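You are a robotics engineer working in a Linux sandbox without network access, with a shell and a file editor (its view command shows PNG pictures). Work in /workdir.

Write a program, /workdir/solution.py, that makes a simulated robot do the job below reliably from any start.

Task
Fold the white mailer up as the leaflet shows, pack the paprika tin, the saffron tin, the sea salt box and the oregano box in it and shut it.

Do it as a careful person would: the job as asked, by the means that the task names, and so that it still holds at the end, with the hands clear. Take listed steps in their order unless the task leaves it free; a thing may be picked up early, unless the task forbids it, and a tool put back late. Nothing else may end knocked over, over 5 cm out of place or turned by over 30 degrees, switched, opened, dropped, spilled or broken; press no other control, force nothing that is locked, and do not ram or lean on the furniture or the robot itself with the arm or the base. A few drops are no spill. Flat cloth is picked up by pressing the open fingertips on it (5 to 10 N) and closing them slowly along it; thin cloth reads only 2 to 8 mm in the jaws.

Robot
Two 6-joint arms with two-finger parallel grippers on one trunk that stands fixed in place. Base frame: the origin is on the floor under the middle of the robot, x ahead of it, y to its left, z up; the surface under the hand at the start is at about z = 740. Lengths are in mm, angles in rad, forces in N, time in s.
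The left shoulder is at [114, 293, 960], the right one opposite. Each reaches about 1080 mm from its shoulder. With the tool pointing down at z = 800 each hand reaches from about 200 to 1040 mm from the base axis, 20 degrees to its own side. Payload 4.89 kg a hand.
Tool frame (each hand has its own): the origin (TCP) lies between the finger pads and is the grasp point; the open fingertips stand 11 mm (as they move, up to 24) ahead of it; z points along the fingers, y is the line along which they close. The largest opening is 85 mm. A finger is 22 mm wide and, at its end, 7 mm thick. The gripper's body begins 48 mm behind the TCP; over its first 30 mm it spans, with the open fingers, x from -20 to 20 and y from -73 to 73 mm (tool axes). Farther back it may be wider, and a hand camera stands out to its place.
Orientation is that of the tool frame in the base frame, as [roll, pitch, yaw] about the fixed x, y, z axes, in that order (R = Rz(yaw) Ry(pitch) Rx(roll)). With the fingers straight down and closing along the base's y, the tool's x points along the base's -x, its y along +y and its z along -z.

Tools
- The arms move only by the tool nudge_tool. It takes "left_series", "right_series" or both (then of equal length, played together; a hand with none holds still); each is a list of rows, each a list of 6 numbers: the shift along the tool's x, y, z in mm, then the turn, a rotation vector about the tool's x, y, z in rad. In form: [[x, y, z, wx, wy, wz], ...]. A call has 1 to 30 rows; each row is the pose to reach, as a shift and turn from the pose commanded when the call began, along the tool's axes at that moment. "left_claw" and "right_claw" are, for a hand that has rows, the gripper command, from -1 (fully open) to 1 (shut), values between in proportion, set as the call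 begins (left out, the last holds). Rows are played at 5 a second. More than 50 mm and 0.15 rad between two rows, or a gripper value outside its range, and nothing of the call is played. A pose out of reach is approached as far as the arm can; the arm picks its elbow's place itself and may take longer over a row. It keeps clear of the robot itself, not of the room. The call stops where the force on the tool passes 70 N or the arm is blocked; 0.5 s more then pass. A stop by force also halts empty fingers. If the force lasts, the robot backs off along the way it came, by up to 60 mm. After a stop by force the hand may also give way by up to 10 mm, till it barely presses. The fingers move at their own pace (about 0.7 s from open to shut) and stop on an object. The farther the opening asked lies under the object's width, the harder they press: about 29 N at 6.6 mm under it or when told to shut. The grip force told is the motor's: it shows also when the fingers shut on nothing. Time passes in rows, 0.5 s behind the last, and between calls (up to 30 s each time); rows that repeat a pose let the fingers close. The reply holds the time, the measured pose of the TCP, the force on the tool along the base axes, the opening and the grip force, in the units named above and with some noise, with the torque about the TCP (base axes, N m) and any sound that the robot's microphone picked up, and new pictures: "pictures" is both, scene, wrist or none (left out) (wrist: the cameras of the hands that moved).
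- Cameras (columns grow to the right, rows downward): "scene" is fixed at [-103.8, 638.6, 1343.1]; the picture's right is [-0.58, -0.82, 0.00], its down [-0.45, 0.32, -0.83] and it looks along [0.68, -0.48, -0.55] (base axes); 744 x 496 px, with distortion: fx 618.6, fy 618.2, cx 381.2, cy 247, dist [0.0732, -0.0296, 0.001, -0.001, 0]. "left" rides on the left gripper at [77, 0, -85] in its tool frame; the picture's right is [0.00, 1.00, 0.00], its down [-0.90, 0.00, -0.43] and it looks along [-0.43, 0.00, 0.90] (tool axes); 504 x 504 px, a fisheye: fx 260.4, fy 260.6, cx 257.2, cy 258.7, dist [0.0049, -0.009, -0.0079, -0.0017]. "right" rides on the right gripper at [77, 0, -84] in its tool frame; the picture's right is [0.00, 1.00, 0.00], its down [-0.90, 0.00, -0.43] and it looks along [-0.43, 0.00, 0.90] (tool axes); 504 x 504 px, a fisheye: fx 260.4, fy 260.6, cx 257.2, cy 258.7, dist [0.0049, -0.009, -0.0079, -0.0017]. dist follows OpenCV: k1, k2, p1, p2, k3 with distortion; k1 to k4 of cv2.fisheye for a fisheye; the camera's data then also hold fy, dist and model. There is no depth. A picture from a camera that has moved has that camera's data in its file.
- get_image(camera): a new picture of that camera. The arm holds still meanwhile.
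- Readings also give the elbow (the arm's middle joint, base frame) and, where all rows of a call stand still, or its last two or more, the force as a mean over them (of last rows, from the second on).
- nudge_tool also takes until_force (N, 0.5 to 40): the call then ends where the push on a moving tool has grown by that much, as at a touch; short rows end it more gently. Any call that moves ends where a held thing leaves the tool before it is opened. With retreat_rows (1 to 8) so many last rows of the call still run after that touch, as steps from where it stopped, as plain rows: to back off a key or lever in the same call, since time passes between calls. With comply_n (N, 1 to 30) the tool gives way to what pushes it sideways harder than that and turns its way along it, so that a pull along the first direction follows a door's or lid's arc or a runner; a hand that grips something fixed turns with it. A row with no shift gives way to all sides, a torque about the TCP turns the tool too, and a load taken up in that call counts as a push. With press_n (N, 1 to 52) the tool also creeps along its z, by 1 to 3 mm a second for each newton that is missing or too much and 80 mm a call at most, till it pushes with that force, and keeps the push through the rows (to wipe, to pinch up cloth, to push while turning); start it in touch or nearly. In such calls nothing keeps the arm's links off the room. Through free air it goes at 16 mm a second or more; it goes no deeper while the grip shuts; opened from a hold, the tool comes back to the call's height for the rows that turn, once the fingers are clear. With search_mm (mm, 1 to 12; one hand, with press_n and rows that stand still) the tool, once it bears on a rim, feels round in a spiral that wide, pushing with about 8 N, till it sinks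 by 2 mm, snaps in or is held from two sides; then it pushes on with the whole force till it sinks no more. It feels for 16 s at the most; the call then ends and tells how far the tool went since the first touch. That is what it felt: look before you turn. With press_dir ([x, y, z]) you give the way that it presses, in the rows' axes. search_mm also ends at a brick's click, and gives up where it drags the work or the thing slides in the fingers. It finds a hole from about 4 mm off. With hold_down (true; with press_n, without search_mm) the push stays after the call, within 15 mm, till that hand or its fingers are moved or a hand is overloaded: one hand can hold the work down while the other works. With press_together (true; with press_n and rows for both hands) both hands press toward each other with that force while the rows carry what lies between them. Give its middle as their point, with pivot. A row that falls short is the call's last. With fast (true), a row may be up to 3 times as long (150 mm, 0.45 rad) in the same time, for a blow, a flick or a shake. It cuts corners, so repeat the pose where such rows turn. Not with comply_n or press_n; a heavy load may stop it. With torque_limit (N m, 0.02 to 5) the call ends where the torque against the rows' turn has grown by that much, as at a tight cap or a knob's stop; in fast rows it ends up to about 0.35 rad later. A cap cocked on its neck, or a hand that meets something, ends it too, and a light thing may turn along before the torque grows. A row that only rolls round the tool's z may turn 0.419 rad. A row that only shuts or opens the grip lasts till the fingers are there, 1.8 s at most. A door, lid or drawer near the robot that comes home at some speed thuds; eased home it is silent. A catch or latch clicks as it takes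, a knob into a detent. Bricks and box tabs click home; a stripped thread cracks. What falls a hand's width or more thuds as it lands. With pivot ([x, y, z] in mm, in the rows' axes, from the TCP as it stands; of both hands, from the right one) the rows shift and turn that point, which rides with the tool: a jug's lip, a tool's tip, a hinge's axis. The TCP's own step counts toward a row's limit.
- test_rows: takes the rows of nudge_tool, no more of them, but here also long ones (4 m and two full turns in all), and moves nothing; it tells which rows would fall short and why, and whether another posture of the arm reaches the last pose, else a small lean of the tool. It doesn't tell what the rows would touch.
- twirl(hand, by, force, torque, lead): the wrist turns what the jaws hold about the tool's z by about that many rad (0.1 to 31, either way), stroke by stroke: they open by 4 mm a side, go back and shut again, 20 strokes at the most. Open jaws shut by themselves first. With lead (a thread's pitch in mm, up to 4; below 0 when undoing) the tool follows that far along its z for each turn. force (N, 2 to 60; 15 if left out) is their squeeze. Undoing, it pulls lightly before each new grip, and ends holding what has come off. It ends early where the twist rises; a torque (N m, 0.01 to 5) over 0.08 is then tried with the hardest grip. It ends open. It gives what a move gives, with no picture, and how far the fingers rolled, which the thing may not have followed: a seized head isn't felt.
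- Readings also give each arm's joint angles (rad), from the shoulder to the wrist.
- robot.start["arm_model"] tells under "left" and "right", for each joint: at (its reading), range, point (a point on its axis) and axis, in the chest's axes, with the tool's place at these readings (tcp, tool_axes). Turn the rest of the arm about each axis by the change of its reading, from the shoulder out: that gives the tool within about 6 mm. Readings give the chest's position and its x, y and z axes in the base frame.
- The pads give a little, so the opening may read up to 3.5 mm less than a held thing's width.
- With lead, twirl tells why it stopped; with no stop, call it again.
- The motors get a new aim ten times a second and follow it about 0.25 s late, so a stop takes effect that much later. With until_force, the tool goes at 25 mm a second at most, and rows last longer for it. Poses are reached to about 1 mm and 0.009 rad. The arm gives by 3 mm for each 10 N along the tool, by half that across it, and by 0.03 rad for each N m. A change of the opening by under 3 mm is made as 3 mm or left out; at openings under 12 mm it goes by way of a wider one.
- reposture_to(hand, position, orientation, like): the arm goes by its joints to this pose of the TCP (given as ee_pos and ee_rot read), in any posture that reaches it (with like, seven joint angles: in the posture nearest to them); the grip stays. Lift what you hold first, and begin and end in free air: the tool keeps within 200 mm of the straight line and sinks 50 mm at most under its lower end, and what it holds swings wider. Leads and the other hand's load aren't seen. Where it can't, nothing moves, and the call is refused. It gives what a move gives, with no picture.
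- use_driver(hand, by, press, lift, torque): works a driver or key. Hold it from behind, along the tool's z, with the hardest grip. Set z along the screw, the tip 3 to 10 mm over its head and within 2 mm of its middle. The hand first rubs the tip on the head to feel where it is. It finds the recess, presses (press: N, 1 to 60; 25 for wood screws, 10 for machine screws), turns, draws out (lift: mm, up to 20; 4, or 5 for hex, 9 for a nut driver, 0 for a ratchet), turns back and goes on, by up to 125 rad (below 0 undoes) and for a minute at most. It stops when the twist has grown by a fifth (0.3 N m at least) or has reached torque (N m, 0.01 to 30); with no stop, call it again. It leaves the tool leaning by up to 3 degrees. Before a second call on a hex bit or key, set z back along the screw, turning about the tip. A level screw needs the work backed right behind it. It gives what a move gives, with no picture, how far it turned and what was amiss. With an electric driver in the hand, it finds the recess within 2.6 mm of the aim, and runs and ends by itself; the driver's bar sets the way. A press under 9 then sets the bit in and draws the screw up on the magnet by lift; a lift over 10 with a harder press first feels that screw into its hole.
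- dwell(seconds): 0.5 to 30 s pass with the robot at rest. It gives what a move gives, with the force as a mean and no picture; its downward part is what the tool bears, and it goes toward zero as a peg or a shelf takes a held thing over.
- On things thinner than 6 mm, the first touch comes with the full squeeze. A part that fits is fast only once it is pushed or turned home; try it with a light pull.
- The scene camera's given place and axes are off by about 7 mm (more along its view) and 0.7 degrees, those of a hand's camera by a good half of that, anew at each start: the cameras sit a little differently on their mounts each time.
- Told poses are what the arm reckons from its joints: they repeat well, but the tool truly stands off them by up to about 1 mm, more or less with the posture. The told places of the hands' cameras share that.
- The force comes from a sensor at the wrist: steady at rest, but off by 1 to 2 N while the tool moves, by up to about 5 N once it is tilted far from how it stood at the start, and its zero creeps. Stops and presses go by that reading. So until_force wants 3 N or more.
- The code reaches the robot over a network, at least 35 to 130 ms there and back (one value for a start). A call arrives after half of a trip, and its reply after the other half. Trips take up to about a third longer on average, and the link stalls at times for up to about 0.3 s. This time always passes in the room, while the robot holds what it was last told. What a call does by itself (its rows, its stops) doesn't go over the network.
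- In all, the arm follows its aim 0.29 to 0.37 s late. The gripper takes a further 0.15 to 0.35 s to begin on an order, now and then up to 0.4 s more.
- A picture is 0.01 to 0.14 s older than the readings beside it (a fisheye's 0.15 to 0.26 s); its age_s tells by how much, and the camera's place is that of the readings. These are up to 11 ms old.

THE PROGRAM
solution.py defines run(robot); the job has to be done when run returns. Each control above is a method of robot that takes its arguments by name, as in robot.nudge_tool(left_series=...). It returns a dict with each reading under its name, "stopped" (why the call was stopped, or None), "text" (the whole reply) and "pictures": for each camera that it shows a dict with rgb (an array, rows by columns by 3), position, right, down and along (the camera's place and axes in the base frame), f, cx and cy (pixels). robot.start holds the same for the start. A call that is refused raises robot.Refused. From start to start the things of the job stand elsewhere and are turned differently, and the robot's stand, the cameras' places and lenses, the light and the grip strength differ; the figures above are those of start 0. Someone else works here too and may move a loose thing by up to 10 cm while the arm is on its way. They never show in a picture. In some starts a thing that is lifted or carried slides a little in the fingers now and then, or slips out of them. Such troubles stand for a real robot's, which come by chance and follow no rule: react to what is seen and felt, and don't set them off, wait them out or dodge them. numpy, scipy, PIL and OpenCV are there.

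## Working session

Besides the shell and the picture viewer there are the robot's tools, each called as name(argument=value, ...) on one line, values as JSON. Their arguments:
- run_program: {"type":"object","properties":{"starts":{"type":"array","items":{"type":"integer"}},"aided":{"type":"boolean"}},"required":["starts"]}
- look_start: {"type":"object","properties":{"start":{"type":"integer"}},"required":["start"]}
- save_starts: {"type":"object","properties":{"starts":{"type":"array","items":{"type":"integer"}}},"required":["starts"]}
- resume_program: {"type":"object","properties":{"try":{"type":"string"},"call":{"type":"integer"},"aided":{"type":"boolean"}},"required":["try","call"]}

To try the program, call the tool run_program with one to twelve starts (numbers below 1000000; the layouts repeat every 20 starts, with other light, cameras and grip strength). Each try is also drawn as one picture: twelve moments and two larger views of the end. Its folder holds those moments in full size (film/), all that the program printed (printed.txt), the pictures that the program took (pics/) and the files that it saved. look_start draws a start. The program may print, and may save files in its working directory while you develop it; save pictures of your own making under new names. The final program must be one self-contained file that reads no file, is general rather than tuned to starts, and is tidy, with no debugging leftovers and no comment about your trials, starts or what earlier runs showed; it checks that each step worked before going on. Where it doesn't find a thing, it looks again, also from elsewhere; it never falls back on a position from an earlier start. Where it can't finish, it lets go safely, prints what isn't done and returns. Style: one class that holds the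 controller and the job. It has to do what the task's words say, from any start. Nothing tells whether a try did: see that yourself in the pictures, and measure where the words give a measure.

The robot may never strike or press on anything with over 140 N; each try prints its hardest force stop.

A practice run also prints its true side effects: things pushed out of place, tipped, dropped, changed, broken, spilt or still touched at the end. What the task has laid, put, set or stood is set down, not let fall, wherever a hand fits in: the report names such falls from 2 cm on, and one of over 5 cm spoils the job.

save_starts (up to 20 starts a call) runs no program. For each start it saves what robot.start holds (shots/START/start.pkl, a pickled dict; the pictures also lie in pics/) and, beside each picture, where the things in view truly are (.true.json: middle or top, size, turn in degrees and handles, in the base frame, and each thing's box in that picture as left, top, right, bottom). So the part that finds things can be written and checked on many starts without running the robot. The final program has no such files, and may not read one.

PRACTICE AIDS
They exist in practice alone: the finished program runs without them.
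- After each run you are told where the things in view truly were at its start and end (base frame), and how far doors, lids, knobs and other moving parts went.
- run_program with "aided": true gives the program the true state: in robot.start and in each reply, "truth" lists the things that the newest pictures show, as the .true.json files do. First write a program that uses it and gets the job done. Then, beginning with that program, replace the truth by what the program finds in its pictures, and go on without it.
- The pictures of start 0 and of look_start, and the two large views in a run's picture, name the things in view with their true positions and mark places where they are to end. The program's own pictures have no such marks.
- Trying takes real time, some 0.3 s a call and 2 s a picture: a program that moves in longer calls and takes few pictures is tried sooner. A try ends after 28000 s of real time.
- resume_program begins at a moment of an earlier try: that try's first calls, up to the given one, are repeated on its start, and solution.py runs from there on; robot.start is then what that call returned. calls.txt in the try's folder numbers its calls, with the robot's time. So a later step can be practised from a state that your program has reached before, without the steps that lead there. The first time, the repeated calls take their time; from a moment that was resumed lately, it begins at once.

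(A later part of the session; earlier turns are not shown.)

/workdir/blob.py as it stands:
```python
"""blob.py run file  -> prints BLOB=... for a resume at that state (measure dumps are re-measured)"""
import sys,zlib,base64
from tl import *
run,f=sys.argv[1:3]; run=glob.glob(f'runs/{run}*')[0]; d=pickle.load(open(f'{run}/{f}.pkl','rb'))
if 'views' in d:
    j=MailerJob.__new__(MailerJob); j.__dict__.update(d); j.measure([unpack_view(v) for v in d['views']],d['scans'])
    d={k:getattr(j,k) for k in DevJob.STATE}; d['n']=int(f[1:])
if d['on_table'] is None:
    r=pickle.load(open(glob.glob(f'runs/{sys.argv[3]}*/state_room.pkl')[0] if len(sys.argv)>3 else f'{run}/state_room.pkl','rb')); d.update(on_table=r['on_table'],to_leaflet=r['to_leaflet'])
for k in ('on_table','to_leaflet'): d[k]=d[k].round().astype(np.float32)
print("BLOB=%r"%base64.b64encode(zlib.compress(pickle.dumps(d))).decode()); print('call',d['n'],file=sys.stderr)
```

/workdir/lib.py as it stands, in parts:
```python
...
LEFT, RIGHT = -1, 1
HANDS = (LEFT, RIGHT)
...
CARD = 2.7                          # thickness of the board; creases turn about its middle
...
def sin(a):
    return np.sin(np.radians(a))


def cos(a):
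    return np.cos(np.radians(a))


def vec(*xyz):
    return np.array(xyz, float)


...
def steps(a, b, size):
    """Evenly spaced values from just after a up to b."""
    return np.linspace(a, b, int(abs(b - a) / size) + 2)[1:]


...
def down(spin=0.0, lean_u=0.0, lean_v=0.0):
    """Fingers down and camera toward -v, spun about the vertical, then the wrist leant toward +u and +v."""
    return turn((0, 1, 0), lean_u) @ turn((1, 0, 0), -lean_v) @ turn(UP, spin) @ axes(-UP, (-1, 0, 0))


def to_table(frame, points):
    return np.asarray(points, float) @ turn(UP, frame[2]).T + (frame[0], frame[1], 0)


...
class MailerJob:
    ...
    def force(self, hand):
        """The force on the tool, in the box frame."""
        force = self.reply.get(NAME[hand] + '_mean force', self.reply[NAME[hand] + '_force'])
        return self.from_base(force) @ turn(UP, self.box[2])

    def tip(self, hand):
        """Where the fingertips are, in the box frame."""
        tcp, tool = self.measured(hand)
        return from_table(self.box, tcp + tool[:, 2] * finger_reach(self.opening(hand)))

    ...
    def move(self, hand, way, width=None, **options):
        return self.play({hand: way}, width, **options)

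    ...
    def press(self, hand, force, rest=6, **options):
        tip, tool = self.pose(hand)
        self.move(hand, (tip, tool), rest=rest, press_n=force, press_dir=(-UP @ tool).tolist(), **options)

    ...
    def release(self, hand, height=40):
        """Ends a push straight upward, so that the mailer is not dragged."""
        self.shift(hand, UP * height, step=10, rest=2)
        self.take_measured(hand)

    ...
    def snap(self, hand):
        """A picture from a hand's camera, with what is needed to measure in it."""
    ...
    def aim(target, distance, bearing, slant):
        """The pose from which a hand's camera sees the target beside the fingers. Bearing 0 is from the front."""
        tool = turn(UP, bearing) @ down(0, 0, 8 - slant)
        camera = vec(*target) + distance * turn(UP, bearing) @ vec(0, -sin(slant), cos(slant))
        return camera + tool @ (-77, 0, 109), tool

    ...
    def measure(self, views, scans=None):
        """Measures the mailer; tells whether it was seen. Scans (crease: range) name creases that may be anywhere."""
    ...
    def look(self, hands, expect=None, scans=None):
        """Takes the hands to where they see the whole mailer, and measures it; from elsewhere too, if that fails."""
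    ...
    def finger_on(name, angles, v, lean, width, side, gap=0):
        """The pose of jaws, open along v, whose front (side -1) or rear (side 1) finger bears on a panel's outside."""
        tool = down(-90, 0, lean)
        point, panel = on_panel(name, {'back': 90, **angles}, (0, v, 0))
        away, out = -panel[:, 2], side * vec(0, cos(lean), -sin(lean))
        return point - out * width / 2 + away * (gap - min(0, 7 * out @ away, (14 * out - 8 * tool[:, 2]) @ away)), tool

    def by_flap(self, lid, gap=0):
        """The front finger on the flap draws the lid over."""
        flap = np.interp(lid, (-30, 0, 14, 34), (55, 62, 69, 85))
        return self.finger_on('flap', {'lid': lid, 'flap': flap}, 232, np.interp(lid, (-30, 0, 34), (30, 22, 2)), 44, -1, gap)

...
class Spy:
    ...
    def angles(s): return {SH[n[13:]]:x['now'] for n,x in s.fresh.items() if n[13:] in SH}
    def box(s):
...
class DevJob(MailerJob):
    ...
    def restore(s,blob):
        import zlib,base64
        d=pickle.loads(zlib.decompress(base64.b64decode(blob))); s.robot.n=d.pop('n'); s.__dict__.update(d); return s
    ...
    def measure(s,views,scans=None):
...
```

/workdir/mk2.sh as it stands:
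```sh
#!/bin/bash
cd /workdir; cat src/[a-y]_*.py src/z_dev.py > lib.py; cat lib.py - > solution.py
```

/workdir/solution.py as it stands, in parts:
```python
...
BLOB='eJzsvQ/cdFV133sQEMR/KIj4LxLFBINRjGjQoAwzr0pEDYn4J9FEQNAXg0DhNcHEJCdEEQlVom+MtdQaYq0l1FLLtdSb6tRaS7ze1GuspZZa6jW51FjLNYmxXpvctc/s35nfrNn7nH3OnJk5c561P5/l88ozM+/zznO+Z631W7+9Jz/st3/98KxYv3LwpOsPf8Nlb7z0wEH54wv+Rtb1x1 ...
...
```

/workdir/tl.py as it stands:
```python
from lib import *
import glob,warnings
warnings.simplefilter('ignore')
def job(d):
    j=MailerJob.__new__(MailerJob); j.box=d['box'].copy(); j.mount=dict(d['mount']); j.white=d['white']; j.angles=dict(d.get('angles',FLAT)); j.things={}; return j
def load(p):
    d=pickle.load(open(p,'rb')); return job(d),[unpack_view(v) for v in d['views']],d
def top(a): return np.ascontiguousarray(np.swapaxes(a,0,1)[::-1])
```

resume_program(try="047_start0", call=252, aided=true)

```text
start 0: the program ran to its end; ended at 689 s after 70 calls; force stops 0; side effects: none; picture: runs/051_start0/film.png
truly, at the start (base frame, mm): white mailer middle [468.0, 108.0, 741.0], turned -96.0 degrees; paprika tin middle [585.0, 433.0, 749.0], turned -142.0 degrees; white mailer inside top [472.0, 107.0, 743.0], turned -96.0 degrees; saffron tin middle [560.0, -94.0, 748.0], turned -84.0 degrees; sea salt box middle [543.0, -170.0, 749.0], turned 179.0 degrees; oregano box middle [397.0, 443.0, 749.0], turned 154.0 degrees; white mailer left inner wall middle [488.0, 281.0, 741.0], turned to -0.0 degrees (shut 90.0, open 0.0); white mailer left wall top middle [484.0, 252.0, 741.0], turned to -0.0 degrees (shut 90.0, open 0.0); white mailer right back ear middle [532.0, -7.0, 741.0], turned to 0.0 degrees (shut 90.0, open 0.0); white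 mailer right lid wing middle [612.0, -5.0, 741.0], turned to 0.0 degrees (shut 90.0, open 0.0); white mailer left outer wall middle [481.0, 222.0, 741.0], turned to -0.0 degrees (shut 90.0, open 0.0); white mailer left front ear middle [404.0, 223.0, 741.0], turned to -0.0 degrees (shut 90.0, open 0.0); white mailer right outer wall middle [455.0, -6.0, 741.0], turned to -0.0 degrees (shut 90.0, open 0.0); white mailer right wall top middle [452.0, -36.0, 741.0], turned to -0.0 degrees (shut 90.0, open 0.0); white mailer right inner wall middle [449.0, -65.0, 741.0], turned to -0.0 degrees (shut 90.0, open 0.0); white mailer back wall middle [546.0, 99.0, 741.0], turned to -0.0 degrees (shut 90.0, open 0.0)
truly, at the end (base frame, mm): white mailer middle [480.0, 9.0, 742.0], turned -91.0 degrees; paprika tin middle [585.0, 433.0, 749.0], turned -142.0 degrees; white mailer inside top [484.0, 9.0, 743.0], turned -91.0 degrees; saffron tin middle [699.0, -189.0, 748.0], turned 0.0 degrees; sea salt box middle [592.0, -208.0, 749.0], turned 179.0 degrees; oregano box middle [397.0, 443.0, 749.0], turned 154.0 degrees; white mailer tuck flap middle [429.0, 9.0, 854.0], turned to 45.3 degrees (shut 90.0, open 0.0); white mailer left lid wing middle [479.0, 85.0, 811.0], turned to 93.7 degrees (shut 90.0, open 0.0); white mailer right lid wing middle [478.0, -67.0, 811.0], turned to 94.3 degrees (shut 90.0, open 0.0); white mailer lid middle [491.0, 9.0, 826.0], turned to 49.7 degrees (shut 90.0, open 0.0); white mailer left wall top middle [480.0, 94.0, 794.0], turned to 94.5 degrees (shut 90.0, open 0.0); white mailer right wall top middle [479.0, -76.0, 794.0], turned to 94.9 degrees (shut 90.0, open 0.0); white mailer left outer wall middle [481.0, 97.0, 768.0], turned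 to 89.5 degrees (shut 90.0, open 0.0); white mailer right inner wall middle [479.0, -72.0, 768.0], turned to 84.3 degrees (shut 90.0, open 0.0); white mailer right outer wall middle [479.0, -80.0, 768.0], turned to 89.5 degrees (shut 90.0, open 0.0); white mailer front wall middle [428.0, 9.0, 768.0], turned to 90.3 degrees (shut 90.0, open 0.0)
truly, parts that move: white mailer left inner wall turns from 90 (shut) to 0 (open) degrees: -0 at the start, -0 to 84.7 on the way, 84.7 at the end; white mailer left wall top turns from 90 (shut) to 0 (open) degrees: -0 at the start, -0 to 94.6 on the way, 94.5 at the end; white mailer right back ear turns from 90 (shut) to 0 (open) degrees: 0 at the start, 0 to 89.4 on the way, 89.4 at the end; white mailer right lid wing turns from 90 (shut) to 0 (open) degrees: 0 at the start, -0.2 to 172 on the way, 94.3 at the end; white mailer left outer wall turns from 90 (shut) to 0 (open) degrees: -0 at the start, -0 to 89.5 on the way, 89.5 at the end; white mailer left front ear turns from 90 (shut) to 0 (open) degrees: -0 at the start, -0 to -0 on the way, -0 at the end; white mailer right outer wall turns from 90 (shut) to 0 (open) degrees: -0 at the start, -0 to 89.6 on the way, 89.5 at the end; white mailer right wall top turns from 90 (shut) to 0 (open) degrees: -0 at the start, -0 to 95.2 on the way, 94.9 at the end
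255 shut q=0.65 box=-10,467,-0 lid=-29
272 shut/fold_wings q=0.58 box=-10,477,-0 Lw=94 Rw=94
278 shut q=0.63 box=-10,477,-0 ERR[-0.3  1.2 -0.1] Rw=87(94)
288 shut/fold_flap q=0.53 box=-10,478,-0 ERR[-0.2  1.4 -0.2] T=50(55) Rw=87(94)
   290 shut/tuck l 1.4,126.9,163.7 F -1.4,-1.2,0.6 w44 T=55 Rw=94 lid=-30 F=90 Lw=94
   292 shut/tuck l 0.5,21.4,152.2 F -1.7,-0.5,2.5 w44 T=70 Rw=94 lid=11 Lw=94 F=90
   294 /release/shift r 75.2,-21.7,88.6 F 1.1,-0.6,-0.4 w0 T=70 Rw=94 lid=11 Lw=94 F=90
294 shut/tuck/release/shift OFF right 11.7 [ 75. -22.  89.] [ 1. -1. -0.]
   296 shut/tuck r 144.6,-26.0,217.3 F 1.2,-1.5,-0.2 w0 T=70 lid=11 Rw=94 Lw=94 F=90
   298 shut/tuck l 0.7,-7.6,125.8 F 0.5,0.1,2.6 w44 T=84 lid=31 Rw=94 Lw=94 F=90
300 shut/tuck q=0.75 box=-11,476,-0 ERR[-1.4 -0.5 -0. ] lid=32 T=84 Rw=87(94)
   302 shut/tuck r -0.1,61.2,40.0 F 0.3,0.7,-1.4 w0 T=84 lid=31 Rw=94 Lw=94
   304 shut/tuck l 0.8,-10.4,125.3 F -0.6,0.6,2.0 w36 T=80 lid=32 Rw=94 Lw=94
   306 shut/tuck l 0.2,-29.8,73.3 F 1.9,-1.1,1.5 w37 T=93 lid=68 F=90 Lw=94 Rw=94
   308 shut/tuck l 0.7,-29.7,61.2 F -0.2,-0.1,5.2 w36 lid=85 T=50 F=90 Rw=94 Lw=94
   310 hut/tuck/press l 0.8,-29.4,60.4 F -0.5,1.0,7.3 w36 lid=86 T=45 F=90 Rw=94 Lw=94
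   312 /release/shift l 0.1,-30.0,137.0 F -0.9,0.2,0.0 w36 T=45 lid=50 Rw=94 Lw=94
   314 shut/tuck r 60.2,100.0,130.1 F 0.1,0.1,-2.0 w0 T=45 lid=50 Lw=94 Rw=94 F=90
   316 shut/tuck l -63.3,-29.2,198.0 F 2.4,-1.2,-2.0 w0 r 63.7,-29.8,198.6 F 1.1,-1.2,0.1 w0 T=45 Lw=94 Rw=94 lid=50 F=90
318 shut/tuck q=0.07 box=-11,476,-0 ERR[-1.6 -3.6  0.5] lid=90(50) T=89(45) Rw=87(94)
   320 shut/tuck l -71.5,-70.2,268.6 F 1.9,-0.4,-1.9 w0 r 71.2,-70.9,269.2 F 0.5,-0.9,0.1 w0 T=45 Lw=94 Rw=94 lid=50 F=90
322 shut/tuck q=0.86 box=-9,480,-1 lid=52 T=44 Rw=96
== shut call 322 t=688 real=234
```

```bash
cd /workdir; python3 blob.py 051 m288 041 > v/blob
cat > v/exp3.py <<'EOF'
def tuck2(self,TT=(85, 98, 110, 112, 108),dv=0,stop=56,contact=59.5):
    def corner(lid,width=36,reach=27):
        flap = np.interp(lid, (34, 45, 55, 62, 70), TT)
        along_lid, along_flap = vec(sin(lid), -cos(lid)), vec(-sin(lid + flap), cos(lid + flap))
        front = reach + CARD / 2 * sin(flap / 2) / cos(flap / 2)
        foot = along_lid @ along_flap * front
        span = along_lid * (foot + np.sqrt(foot ** 2 - front ** 2 + width ** 2)) - along_flap * front
        p,t=self.finger_on('flap', {'lid': lid, 'flap': flap}, 204.2 + reach, -np.degrees(np.arctan2(span[1], span[0])), width, -1)
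        return p+(0,dv,0),t
    def tb():
        print('      box err',np.round(self.box-self.robot.box(),1),'R',self.tip(RIGHT).round(1),self.force(RIGHT).round(1))
    point, tool = self.by_flap(-30, 15)
    self.move(LEFT, [(vec(-40, 20, 260), down(-90)), (point + (0, -10, 55), tool), (point, tool)], 44)
    self.move(LEFT, [self.by_flap(a) for a in steps(-35, 14, 6)], step=12)
    self.release(RIGHT)
    self.move(RIGHT, self.aim((0, 0, 40), 340, 80, 55))
    self.move(LEFT, [self.by_flap(a) for a in steps(14, 34, 5)], step=8, rest=2)
    self.angles.update(lid=31, flap=83)
    self.measure([self.snap(s) for s in HANDS])
    self.trace=('',); self.peek=('lid','T')
    tool = down(90, 15, 35)
    self.move(RIGHT, [(vec(150, 70, 160), down(90, 25, 10))] + [(vec(*p), tool) for p in ((60, 100, 110), (0, 80, 50), (0, 66, 40))]); tb()
    self.move(RIGHT,(vec(0,stop,40),tool),step=2,rest=2); tb()
    self.box=np.r_[to_table(self.box,(0,stop-contact,0))[:2],self.box[2]]
    self.move(LEFT, corner(34), 36, rest=3); tb()
    for a,b in ((34,45),(45,52),(52,58),(58,63),(63,69)):
        self.move(LEFT, [corner(x) for x in steps(a, b, 4)], step=5); tb()
        if b in (52,58): self.angles.update(lid=b-2,flap=105); self.measure([self.snap(s) for s in HANDS]) if 0 else [self.snap(s) for s in HANDS]
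    self.move(LEFT, [self.finger_on('lid', {'lid': a}, 168.6, lean, 36, 1)
                     for a, lean in ((71, -20), (73, -5), (76, 0), (80, 0), (85, 5), (90, 5))], step=3); tb()
    self.press(LEFT, 8, rest=10)
    self.release(LEFT, 80)
    self.trace=()
    self.move(RIGHT, [(vec(0, 85, 55), tool), (vec(60, 100, 130), tool)])
    self.look(HANDS, {'lid': 90, 'flap': 89}, {'lid': (20, 92)})
EOF
(cat v/blob v/exp3.py; cat <<'EOF'
def run(robot):
    j=DevJob(robot).restore(BLOB)
    tuck2(j)
EOF
) | ./mk2.sh
```

```text
call 288
```

resume_program(try="051_start0", call=288, aided=true)

```text
start 0: the program ran to its end; ended at 688 s after 38 calls; force stops 0; side effects: none; picture: runs/052_start0/film.png
truly, at the start (base frame, mm): white mailer middle [468.0, 108.0, 741.0], turned -96.0 degrees; paprika tin middle [585.0, 433.0, 749.0], turned -142.0 degrees; white mailer inside top [472.0, 107.0, 743.0], turned -96.0 degrees; saffron tin middle [560.0, -94.0, 748.0], turned -84.0 degrees; sea salt box middle [543.0, -170.0, 749.0], turned 179.0 degrees; oregano box middle [397.0, 443.0, 749.0], turned 154.0 degrees; white mailer left inner wall middle [488.0, 281.0, 741.0], turned to -0.0 degrees (shut 90.0, open 0.0); white mailer left wall top middle [484.0, 252.0, 741.0], turned to -0.0 degrees (shut 90.0, open 0.0); white mailer right back ear middle [532.0, -7.0, 741.0], turned to 0.0 degrees (shut 90.0, open 0.0); white mailer right lid wing middle [612.0, -5.0, 741.0], turned to 0.0 degrees (shut 90.0, open 0.0); white mailer left outer wall middle [481.0, 222.0, 741.0], turned to -0.0 degrees (shut 90.0, open 0.0); white mailer left front ear middle [404.0, 223.0, 741.0], turned to -0.0 degrees (shut 90.0, open 0.0);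 white mailer right outer wall middle [455.0, -6.0, 741.0], turned to -0.0 degrees (shut 90.0, open 0.0); white mailer right wall top middle [452.0, -36.0, 741.0], turned to -0.0 degrees (shut 90.0, open 0.0); white mailer right inner wall middle [449.0, -65.0, 741.0], turned to -0.0 degrees (shut 90.0, open 0.0); white mailer back wall middle [546.0, 99.0, 741.0], turned to -0.0 degrees (shut 90.0, open 0.0)
truly, at the end (base frame, mm): white mailer middle [476.0, 10.0, 742.0], turned -91.0 degrees; paprika tin middle [585.0, 433.0, 749.0], turned -142.0 degrees; white mailer inside top [480.0, 10.0, 743.0], turned -91.0 degrees; saffron tin middle [699.0, -189.0, 748.0], turned 0.0 degrees; sea salt box middle [592.0, -208.0, 749.0], turned 179.0 degrees; oregano box middle [397.0, 443.0, 749.0], turned 154.0 degrees; white mailer tuck flap middle [426.0, 10.0, 854.0], turned to 45.2 degrees (shut 90.0, open 0.0); white mailer right lid wing middle [474.0, -66.0, 811.0], turned to 94.3 degrees (shut 90.0, open 0.0); white mailer left lid wing middle [476.0, 85.0, 811.0], turned to 93.7 degrees (shut 90.0, open 0.0); white mailer lid middle [487.0, 9.0, 826.0], turned to 49.9 degrees (shut 90.0, open 0.0); white mailer right wall top middle [475.0, -76.0, 794.0], turned to 94.9 degrees (shut 90.0, open 0.0); white mailer left wall top middle [477.0, 95.0, 794.0], turned to 94.4 degrees (shut 90.0, open 0.0); white mailer right inner wall middle [475.0, -72.0, 768.0], turned to 84.3 degrees (shut 90.0, open 0.0); white mailer right outer wall middle [475.0, -79.0, 768.0], turned to 89.5 degrees (shut 90.0, open 0.0); white mailer left outer wall middle [477.0, 98.0, 768.0], turned to 89.5 degrees (shut 90.0, open 0.0); white mailer front wall middle [425.0, 10.0,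 768.0], turned to 90.1 degrees (shut 90.0, open 0.0)
truly, parts that move: white mailer left inner wall turns from 90 (shut) to 0 (open) degrees: -0 at the start, -0 to 84.8 on the way, 84.8 at the end; white mailer left wall top turns from 90 (shut) to 0 (open) degrees: -0 at the start, -0 to 94.6 on the way, 94.4 at the end; white mailer right back ear turns from 90 (shut) to 0 (open) degrees: 0 at the start, 0 to 89.4 on the way, 89.4 at the end; white mailer right lid wing turns from 90 (shut) to 0 (open) degrees: 0 at the start, -0.2 to 172 on the way, 94.3 at the end; white mailer left outer wall turns from 90 (shut) to 0 (open) degrees: -0 at the start, -0 to 89.5 on the way, 89.5 at the end; white mailer left front ear turns from 90 (shut) to 0 (open) degrees: -0 at the start, -0 to -0 on the way, -0 at the end; white mailer right outer wall turns from 90 (shut) to 0 (open) degrees: -0 at the start, -0 to 89.6 on the way, 89.5 at the end; white mailer right wall top turns from 90 (shut) to 0 (open) degrees: -0 at the start, -0 to 95.2 on the way, 94.9 at the end
291 release/shift OFF right 11.7 [ 75. -22.  89.] [ 1. -1. -0.]
295  q=0.74 box=-11,476,-0 ERR[-1.3 -0.3  0.2] lid=32 T=84 Lw=94 Rw=87(94)
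   297  r -0.1,66.4,40.2 F -0.0,1.0,-1.2 w0 T=84 lid=31
      box err [-1.5 -0.7 -0.2] R [-0.1 66.4 40.2] [-0.   1.  -1.2]
   299  r 0.5,57.1,40.6 F 0.3,2.6,-1.7 w0 T=85 lid=30
      box err [-1.4 -0.1  0.1] R [ 0.5 57.1 40.6] [ 0.3  2.6 -1.7]
   301  l 0.4,-10.6,125.1 F 0.3,0.5,1.6 w37 T=81 lid=32
      box err [-0.9 -1.4  0.1] R [ 0.5 60.2 40.6] [ 0.3  0.7 -1.3]
   303  l 0.7,-19.0,108.5 F 0.6,-1.0,3.7 w37 T=87 lid=44
      box err [-1.1 -3.4  0. ] R [ 0.4 60.3 40.7] [ 0.2  1.2 -1.1]
   305  l 0.7,-21.4,97.2 F 0.9,-1.7,4.3 w37 T=94 lid=50
      box err [-1.1 -3.4  0.1] R [ 0.5 60.5 40.7] [ 0.2  2.4 -1.5]
   309  l 0.9,-23.3,88.5 F 2.1,-3.0,4.6 w37 T=98 lid=56
      box err [-1.1 -3.7  0.1] R [ 0.5 60.7 40.7] [ 0.2  3.2 -1.6]
   313  l 0.8,-25.4,81.6 F 0.9,-2.9,2.8 w37 T=99 lid=61
      box err [-1.3 -3.8  0.1] R [ 0.6 60.8 40.7] [ 0.7  3.4 -1.8]
   315  l 1.0,-27.6,78.6 F 1.7,3.1,11.1 w39 T=99 lid=62
315  OFF left 6.5 [  1. -28.  79.] [ 2.  3. 11.]
      box err [-1.3 -3.2  0. ] R [ 0.5 60.4 40.8] [ 0.3  2.  -1. ]
   318  l -0.4,-28.7,60.6 F -0.9,1.4,7.9 w36 lid=85 T=46
      box err [-0.6 -4.3  0.8] R [ 0.5 61.1 40.6] [-0.1  1.6 -1.9]
   320 press l -0.5,-28.9,60.4 F -1.1,1.0,7.8 w36 lid=86 T=44
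   322 release/shift l -0.4,-29.6,136.9 F 0.2,-0.1,0.1 w35 T=45 lid=50
326  q=0.48 box=-11,476,-1 lid=52 T=89(45) Lw=97(94) Rw=95
```

```bash
cd /workdir; (cat v/blob v/exp3.py; cat <<'EOF'
def run(robot):
    j=DevJob(robot).restore(BLOB)
    tuck2(j,stop=53,contact=56,dv=1)
EOF
) | ./mk2.sh
```

```text
(no output)
```

resume_program(try="051_start0", call=288, aided=true)

```text
start 0: the program ran to its end; ended at 688 s after 38 calls; force stops 0; side effects: none; picture: runs/053_start0/film.png
truly, at the start (base frame, mm): white mailer middle [468.0, 108.0, 741.0], turned -96.0 degrees; paprika tin middle [585.0, 433.0, 749.0], turned -142.0 degrees; white mailer inside top [472.0, 107.0, 743.0], turned -96.0 degrees; saffron tin middle [560.0, -94.0, 748.0], turned -84.0 degrees; sea salt box middle [543.0, -170.0, 749.0], turned 179.0 degrees; oregano box middle [397.0, 443.0, 749.0], turned 154.0 degrees; white mailer left inner wall middle [488.0, 281.0, 741.0], turned to -0.0 degrees (shut 90.0, open 0.0); white mailer left wall top middle [484.0, 252.0, 741.0], turned to -0.0 degrees (shut 90.0, open 0.0); white mailer right back ear middle [532.0, -7.0, 741.0], turned to 0.0 degrees (shut 90.0, open 0.0); white mailer right lid wing middle [612.0, -5.0, 741.0], turned to 0.0 degrees (shut 90.0, open 0.0); white mailer left outer wall middle [481.0, 222.0, 741.0], turned to -0.0 degrees (shut 90.0, open 0.0); white mailer left front ear middle [404.0, 223.0, 741.0], turned to -0.0 degrees (shut 90.0, open 0.0); white mailer right outer wall middle [455.0, -6.0, 741.0], turned to -0.0 degrees (shut 90.0, open 0.0); white mailer right wall top middle [452.0, -36.0, 741.0], turned to -0.0 degrees (shut 90.0, open 0.0); white mailer right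 inner wall middle [449.0, -65.0, 741.0], turned to -0.0 degrees (shut 90.0, open 0.0); white mailer back wall middle [546.0, 99.0, 741.0], turned to -0.0 degrees (shut 90.0, open 0.0)
truly, at the end (base frame, mm): paprika tin middle [585.0, 433.0, 749.0], turned -142.0 degrees; saffron tin middle [699.0, -189.0, 748.0], turned 0.0 degrees; sea salt box middle [592.0, -208.0, 749.0], turned 179.0 degrees; oregano box middle [397.0, 443.0, 749.0], turned 154.0 degrees; white mailer left wall top middle [474.0, 96.0, 794.0], turned to 94.5 degrees (shut 90.0, open 0.0); white mailer right wall top middle [472.0, -75.0, 794.0], turned to 94.9 degrees (shut 90.0, open 0.0); white mailer lid middle [474.0, 10.0, 792.0], turned to 91.5 degrees (shut 90.0, open 0.0); white mailer left lid wing middle [475.0, 86.0, 773.0], turned to 93.7 degrees (shut 90.0, open 0.0); white mailer right lid wing middle [473.0, -65.0, 773.0], turned to 94.3 degrees (shut 90.0, open 0.0); white mailer left inner wall middle [474.0, 92.0, 768.0], turned to 84.7 degrees (shut 90.0, open 0.0); white mailer right inner wall middle [472.0, -71.0, 768.0], turned to 84.3 degrees (shut 90.0, open 0.0); white mailer left outer wall middle [474.0, 99.0, 768.0], turned to 89.5 degrees (shut 90.0, open 0.0); white mailer right outer wall middle [472.0, -78.0, 768.0], turned to 89.5 degrees (shut 90.0, open 0.0); white mailer front wall middle [421.0, 11.0, 768.0], turned to 89.3 degrees (shut 90.0, open 0.0); white mailer tuck flap middle [424.0, 11.0, 767.0], turned to 88.0 degrees (shut 90.0, open 0.0); white mailer back wall middle [524.0, 10.0, 768.0], turned to 91.1 degrees (shut 90.0, open 0.0)
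truly, parts that move: white mailer left inner wall turns from 90 (shut) to 0 (open) degrees: -0 at the start, -0 to 84.7 on the way, 84.7 at the end; white mailer left wall top turns from 90 (shut) to 0 (open) degrees: -0 at the start, -0 to 94.5 on the way, 94.5 at the end; white mailer right back ear turns from 90 (shut) to 0 (open) degrees: 0 at the start, 0 to 89.4 on the way, 89.4 at the end; white mailer right lid wing turns from 90 (shut) to 0 (open) degrees: 0 at the start, 0 to 94.4 on the way, 94.3 at the end; white mailer left outer wall turns from 90 (shut) to 0 (open) degrees: -0 at the start, -0 to 89.5 on the way, 89.5 at the end; white mailer left front ear turns from 90 (shut) to 0 (open) degrees: -0 at the start, -0 to -0 on the way, -0 at the end; white mailer right outer wall turns from 90 (shut) to 0 (open) degrees: -0 at the start, -0 to 89.5 on the way, 89.5 at the end; white mailer right wall top turns from 90 (shut) to 0 (open) degrees: -0 at the start, -0 to 95.2 on the way, 94.9 at the end
291 release/shift OFF right 11.6 [ 75. -22.  89.] [ 1. -1. -0.]
295  q=0.71 box=-10,476,-0 lid=32 T=85 Lw=94 Rw=87(94)
   297  r 0.3,66.0,40.8 F 0.2,1.0,-1.2 w0 T=85 lid=31
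      box err [-0.6 -0.7 -0. ] R [ 0.3 66.  40.8] [ 0.2  1.  -1.2]
   299  r 0.9,54.4,41.0 F 0.8,3.4,-0.2 w0 T=89 lid=29
      box err [-0.9  3.   0.1] R [ 0.9 54.4 41. ] [ 0.8  3.4 -0.2]
   301  l 0.2,-9.4,125.2 F 0.1,-0.1,1.9 w37 T=88 lid=29
      box err [0.2 1.5 0.5] R [ 0.4 56.2 40.5] [ 0.5  0.9 -0.9]
   303  l 0.2,-18.2,108.7 F 0.7,-1.8,4.3 w37 T=95 lid=41
      box err [-0.2  0.6  0.4] R [ 0.5 56.3 40.5] [ 0.5  2.  -0.9]
   305  l 0.4,-20.5,97.3 F 1.0,-2.9,4.5 w37 T=103 lid=48
      box err [-0.2  0.1  0.4] R [ 0.5 56.5 40.5] [ 0.6  2.8 -1.4]
   309  l 0.5,-22.3,88.5 F 0.6,-3.2,4.1 w37 T=107 lid=54
      box err [-0.4  0.1  0.1] R [ 0.5 56.6 40.5] [ 0.7  3.3 -1.2]
   313  l 0.4,-25.3,81.0 F 2.0,-2.1,2.9 w38 T=107 lid=59
      box err [-0.2  0.   0.3] R [ 0.5 56.6 40.5] [ 0.7  3.7 -1.2]
   315  l 0.5,-28.3,73.7 F 2.0,-1.0,1.8 w37 T=106 lid=65
      box err [-0.2  0.4  0.5] R [ 0.5 56.4 40.5] [ 0.6  2.4 -0.9]
   318  l -0.3,-30.1,58.5 F -0.7,-0.4,3.4 w36 lid=88 T=91
      box err [-0.1  0.5  0.4] R [ 0.4 56.7 40.8] [ 0.1  1.9 -1. ]
   320 press l -0.2,-29.8,54.5 F -1.3,0.4,5.5 w36 lid=92 T=88
   322 release/shift l -0.3,-29.9,131.2 F -0.9,-0.1,0.2 w36 lid=92 T=88
326  q=0.57 box=-11,474,-1 ERR[-0.7  1.4  0.2] lid=132(92) T=89 Rw=87(94)
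```

```bash
cd /workdir; (cat v/blob v/exp3.py; cat <<'EOF'
def run(robot):
    j=DevJob(robot).restore(BLOB)
    tuck2(j,stop=53,contact=56,dv=6)
    robot.dwell(seconds=20)
EOF
) | ./mk2.sh
```

```text
(no output)
```

resume_program(try="051_start0", call=288, aided=true)

```text
start 0: the program ran to its end; ended at 711 s after 38 calls; force stops 0; side effects: none; picture: runs/054_start0/film.png
truly, at the start (base frame, mm): white mailer middle [468.0, 108.0, 741.0], turned -96.0 degrees; paprika tin middle [585.0, 433.0, 749.0], turned -142.0 degrees; white mailer inside top [472.0, 107.0, 743.0], turned -96.0 degrees; saffron tin middle [560.0, -94.0, 748.0], turned -84.0 degrees; sea salt box middle [543.0, -170.0, 749.0], turned 179.0 degrees; oregano box middle [397.0, 443.0, 749.0], turned 154.0 degrees; white mailer left inner wall middle [488.0, 281.0, 741.0], turned to -0.0 degrees (shut 90.0, open 0.0); white mailer left wall top middle [484.0, 252.0, 741.0], turned to -0.0 degrees (shut 90.0, open 0.0); white mailer right back ear middle [532.0, -7.0, 741.0], turned to 0.0 degrees (shut 90.0, open 0.0); white mailer right lid wing middle [612.0, -5.0, 741.0], turned to 0.0 degrees (shut 90.0, open 0.0); white mailer left outer wall middle [481.0, 222.0, 741.0], turned to -0.0 degrees (shut 90.0, open 0.0); white mailer left front ear middle [404.0, 223.0, 741.0], turned to -0.0 degrees (shut 90.0, open 0.0); white mailer right outer wall middle [455.0, -6.0, 741.0], turned to -0.0 degrees (shut 90.0, open 0.0); white mailer right wall top middle [452.0, -36.0, 741.0], turned to -0.0 degrees (shut 90.0, open 0.0); white mailer right inner wall middle [449.0, -65.0, 741.0], turned to -0.0 degrees (shut 90.0, open 0.0); white mailer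 back wall middle [546.0, 99.0, 741.0], turned to -0.0 degrees (shut 90.0, open 0.0)
truly, at the end (base frame, mm): white mailer middle [473.0, 9.0, 742.0], turned -91.0 degrees; paprika tin middle [585.0, 433.0, 749.0], turned -142.0 degrees; saffron tin middle [699.0, -189.0, 748.0], turned 0.0 degrees; sea salt box middle [592.0, -208.0, 749.0], turned 179.0 degrees; oregano box middle [397.0, 443.0, 749.0], turned 154.0 degrees; white mailer left wall top middle [474.0, 94.0, 794.0], turned to 94.5 degrees (shut 90.0, open 0.0); white mailer right wall top middle [472.0, -76.0, 794.0], turned to 94.9 degrees (shut 90.0, open 0.0); white mailer lid middle [473.0, 9.0, 792.0], turned to 91.5 degrees (shut 90.0, open 0.0); white mailer left lid wing middle [474.0, 85.0, 773.0], turned to 93.7 degrees (shut 90.0, open 0.0); white mailer right lid wing middle [473.0, -66.0, 773.0], turned to 94.3 degrees (shut 90.0, open 0.0); white mailer left inner wall middle [474.0, 91.0, 768.0], turned to 84.7 degrees (shut 90.0, open 0.0); white mailer right inner wall middle [472.0, -72.0, 768.0], turned to 84.3 degrees (shut 90.0, open 0.0); white mailer left outer wall middle [474.0, 98.0, 768.0], turned to 89.5 degrees (shut 90.0, open 0.0); white mailer right outer wall middle [472.0, -79.0, 768.0], turned to 89.5 degrees (shut 90.0, open 0.0); white mailer front wall middle [421.0, 10.0, 768.0], turned to 89.3 degrees (shut 90.0, open 0.0); white mailer tuck flap middle [424.0, 10.0, 767.0], turned to 88.0 degrees (shut 90.0, open 0.0)
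truly, parts that move: white mailer left inner wall turns from 90 (shut) to 0 (open) degrees: -0 at the start, -0 to 84.7 on the way, 84.7 at the end; white mailer left wall top turns from 90 (shut) to 0 (open) degrees: -0 at the start, -0 to 94.5 on the way, 94.5 at the end; white mailer right back ear turns from 90 (shut) to 0 (open) degrees: 0 at the start, 0 to 89.4 on the way, 89.4 at the end; white mailer right lid wing turns from 90 (shut) to 0 (open) degrees: 0 at the start, 0 to 94.4 on the way, 94.3 at the end; white mailer left outer wall turns from 90 (shut) to 0 (open) degrees: -0 at the start, -0 to 89.5 on the way, 89.5 at the end; white mailer left front ear turns from 90 (shut) to 0 (open) degrees: -0 at the start, -0 to 89.4 on the way, 89.4 at the end; white mailer right outer wall turns from 90 (shut) to 0 (open) degrees: -0 at the start, -0 to 89.5 on the way, 89.5 at the end; white mailer right wall top turns from 90 (shut) to 0 (open) degrees: -0 at the start, -0 to 95.2 on the way, 94.9 at the end
291 release/shift OFF right 12.2 [ 75. -22.  88.] [ 1. -1. -1.]
295  q=0.74 box=-10,477,-0 lid=32 T=87 Lw=94 Rw=87(94)
   297  r 0.3,66.4,40.4 F 0.1,0.5,-1.5 w0 T=87 lid=30
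      box err [-0.9 -0.6 -0. ] R [ 0.3 66.4 40.4] [ 0.1  0.5 -1.5]
   299  r 0.9,54.5,40.8 F 1.2,3.3,-0.6 w0 T=91 lid=28
      box err [-0.8  2.3  0.4] R [ 0.9 54.5 40.8] [ 1.2  3.3 -0.6]
   301  l 0.9,-4.2,125.2 F 0.2,-1.0,3.6 w37 T=94 lid=27
      box err [-0.7  0.1  0.3] R [ 0.3 56.8 40.7] [ 1.3  2.5 -0.9]
   303  l 0.5,-12.7,108.2 F 0.8,-1.7,3.5 w36 T=105 lid=39
      box err [-0.4  0.4  0.5] R [-0.1 56.6 40.9] [ 0.4  2.3 -1.1]
   305  l 0.5,-14.7,96.1 F 0.6,-2.2,4.2 w37 T=114 lid=46
      box err [-0.4  0.4  0.6] R [ 0.  56.7 40.8] [ 0.6  2.2 -0.9]
   309  l 0.7,-16.9,88.1 F 1.0,-2.0,4.0 w37 T=117 lid=51
      box err [-0.4  0.4  0.6] R [ 0.  56.7 40.8] [ 0.7  2.7 -1.2]
   313  l 0.8,-18.9,81.0 F 1.1,-1.0,3.5 w37 T=118 lid=57
      box err [-0.5  0.3  0.5] R [ 0.1 56.7 40.8] [ 0.8  2.6 -0.9]
   315  l 1.0,-22.4,73.2 F 1.2,0.0,2.1 w37 T=118 lid=63
      box err [-0.5  0.6  0.5] R [-0.1 56.5 40.9] [ 0.6  1.7 -0.9]
   317  l 0.4,-29.9,59.2 F 0.4,-0.8,4.6 w36 lid=88 T=92
      box err [-0.8  1.   0.4] R [ 0.  56.6 40.7] [ 0.5  1.9 -1.3]
   319 press l 0.2,-29.4,54.4 F -0.6,0.2,5.4 w36 lid=92 T=88
   321 release/shift l 1.1,-29.7,131.4 F -0.2,-0.1,0.2 w36 lid=92 T=88
325  q=0.46 box=-10,474,-1 ERR[-0.9  1.4  0.2] lid=127(92) T=-11(88) Rw=87(94)
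```

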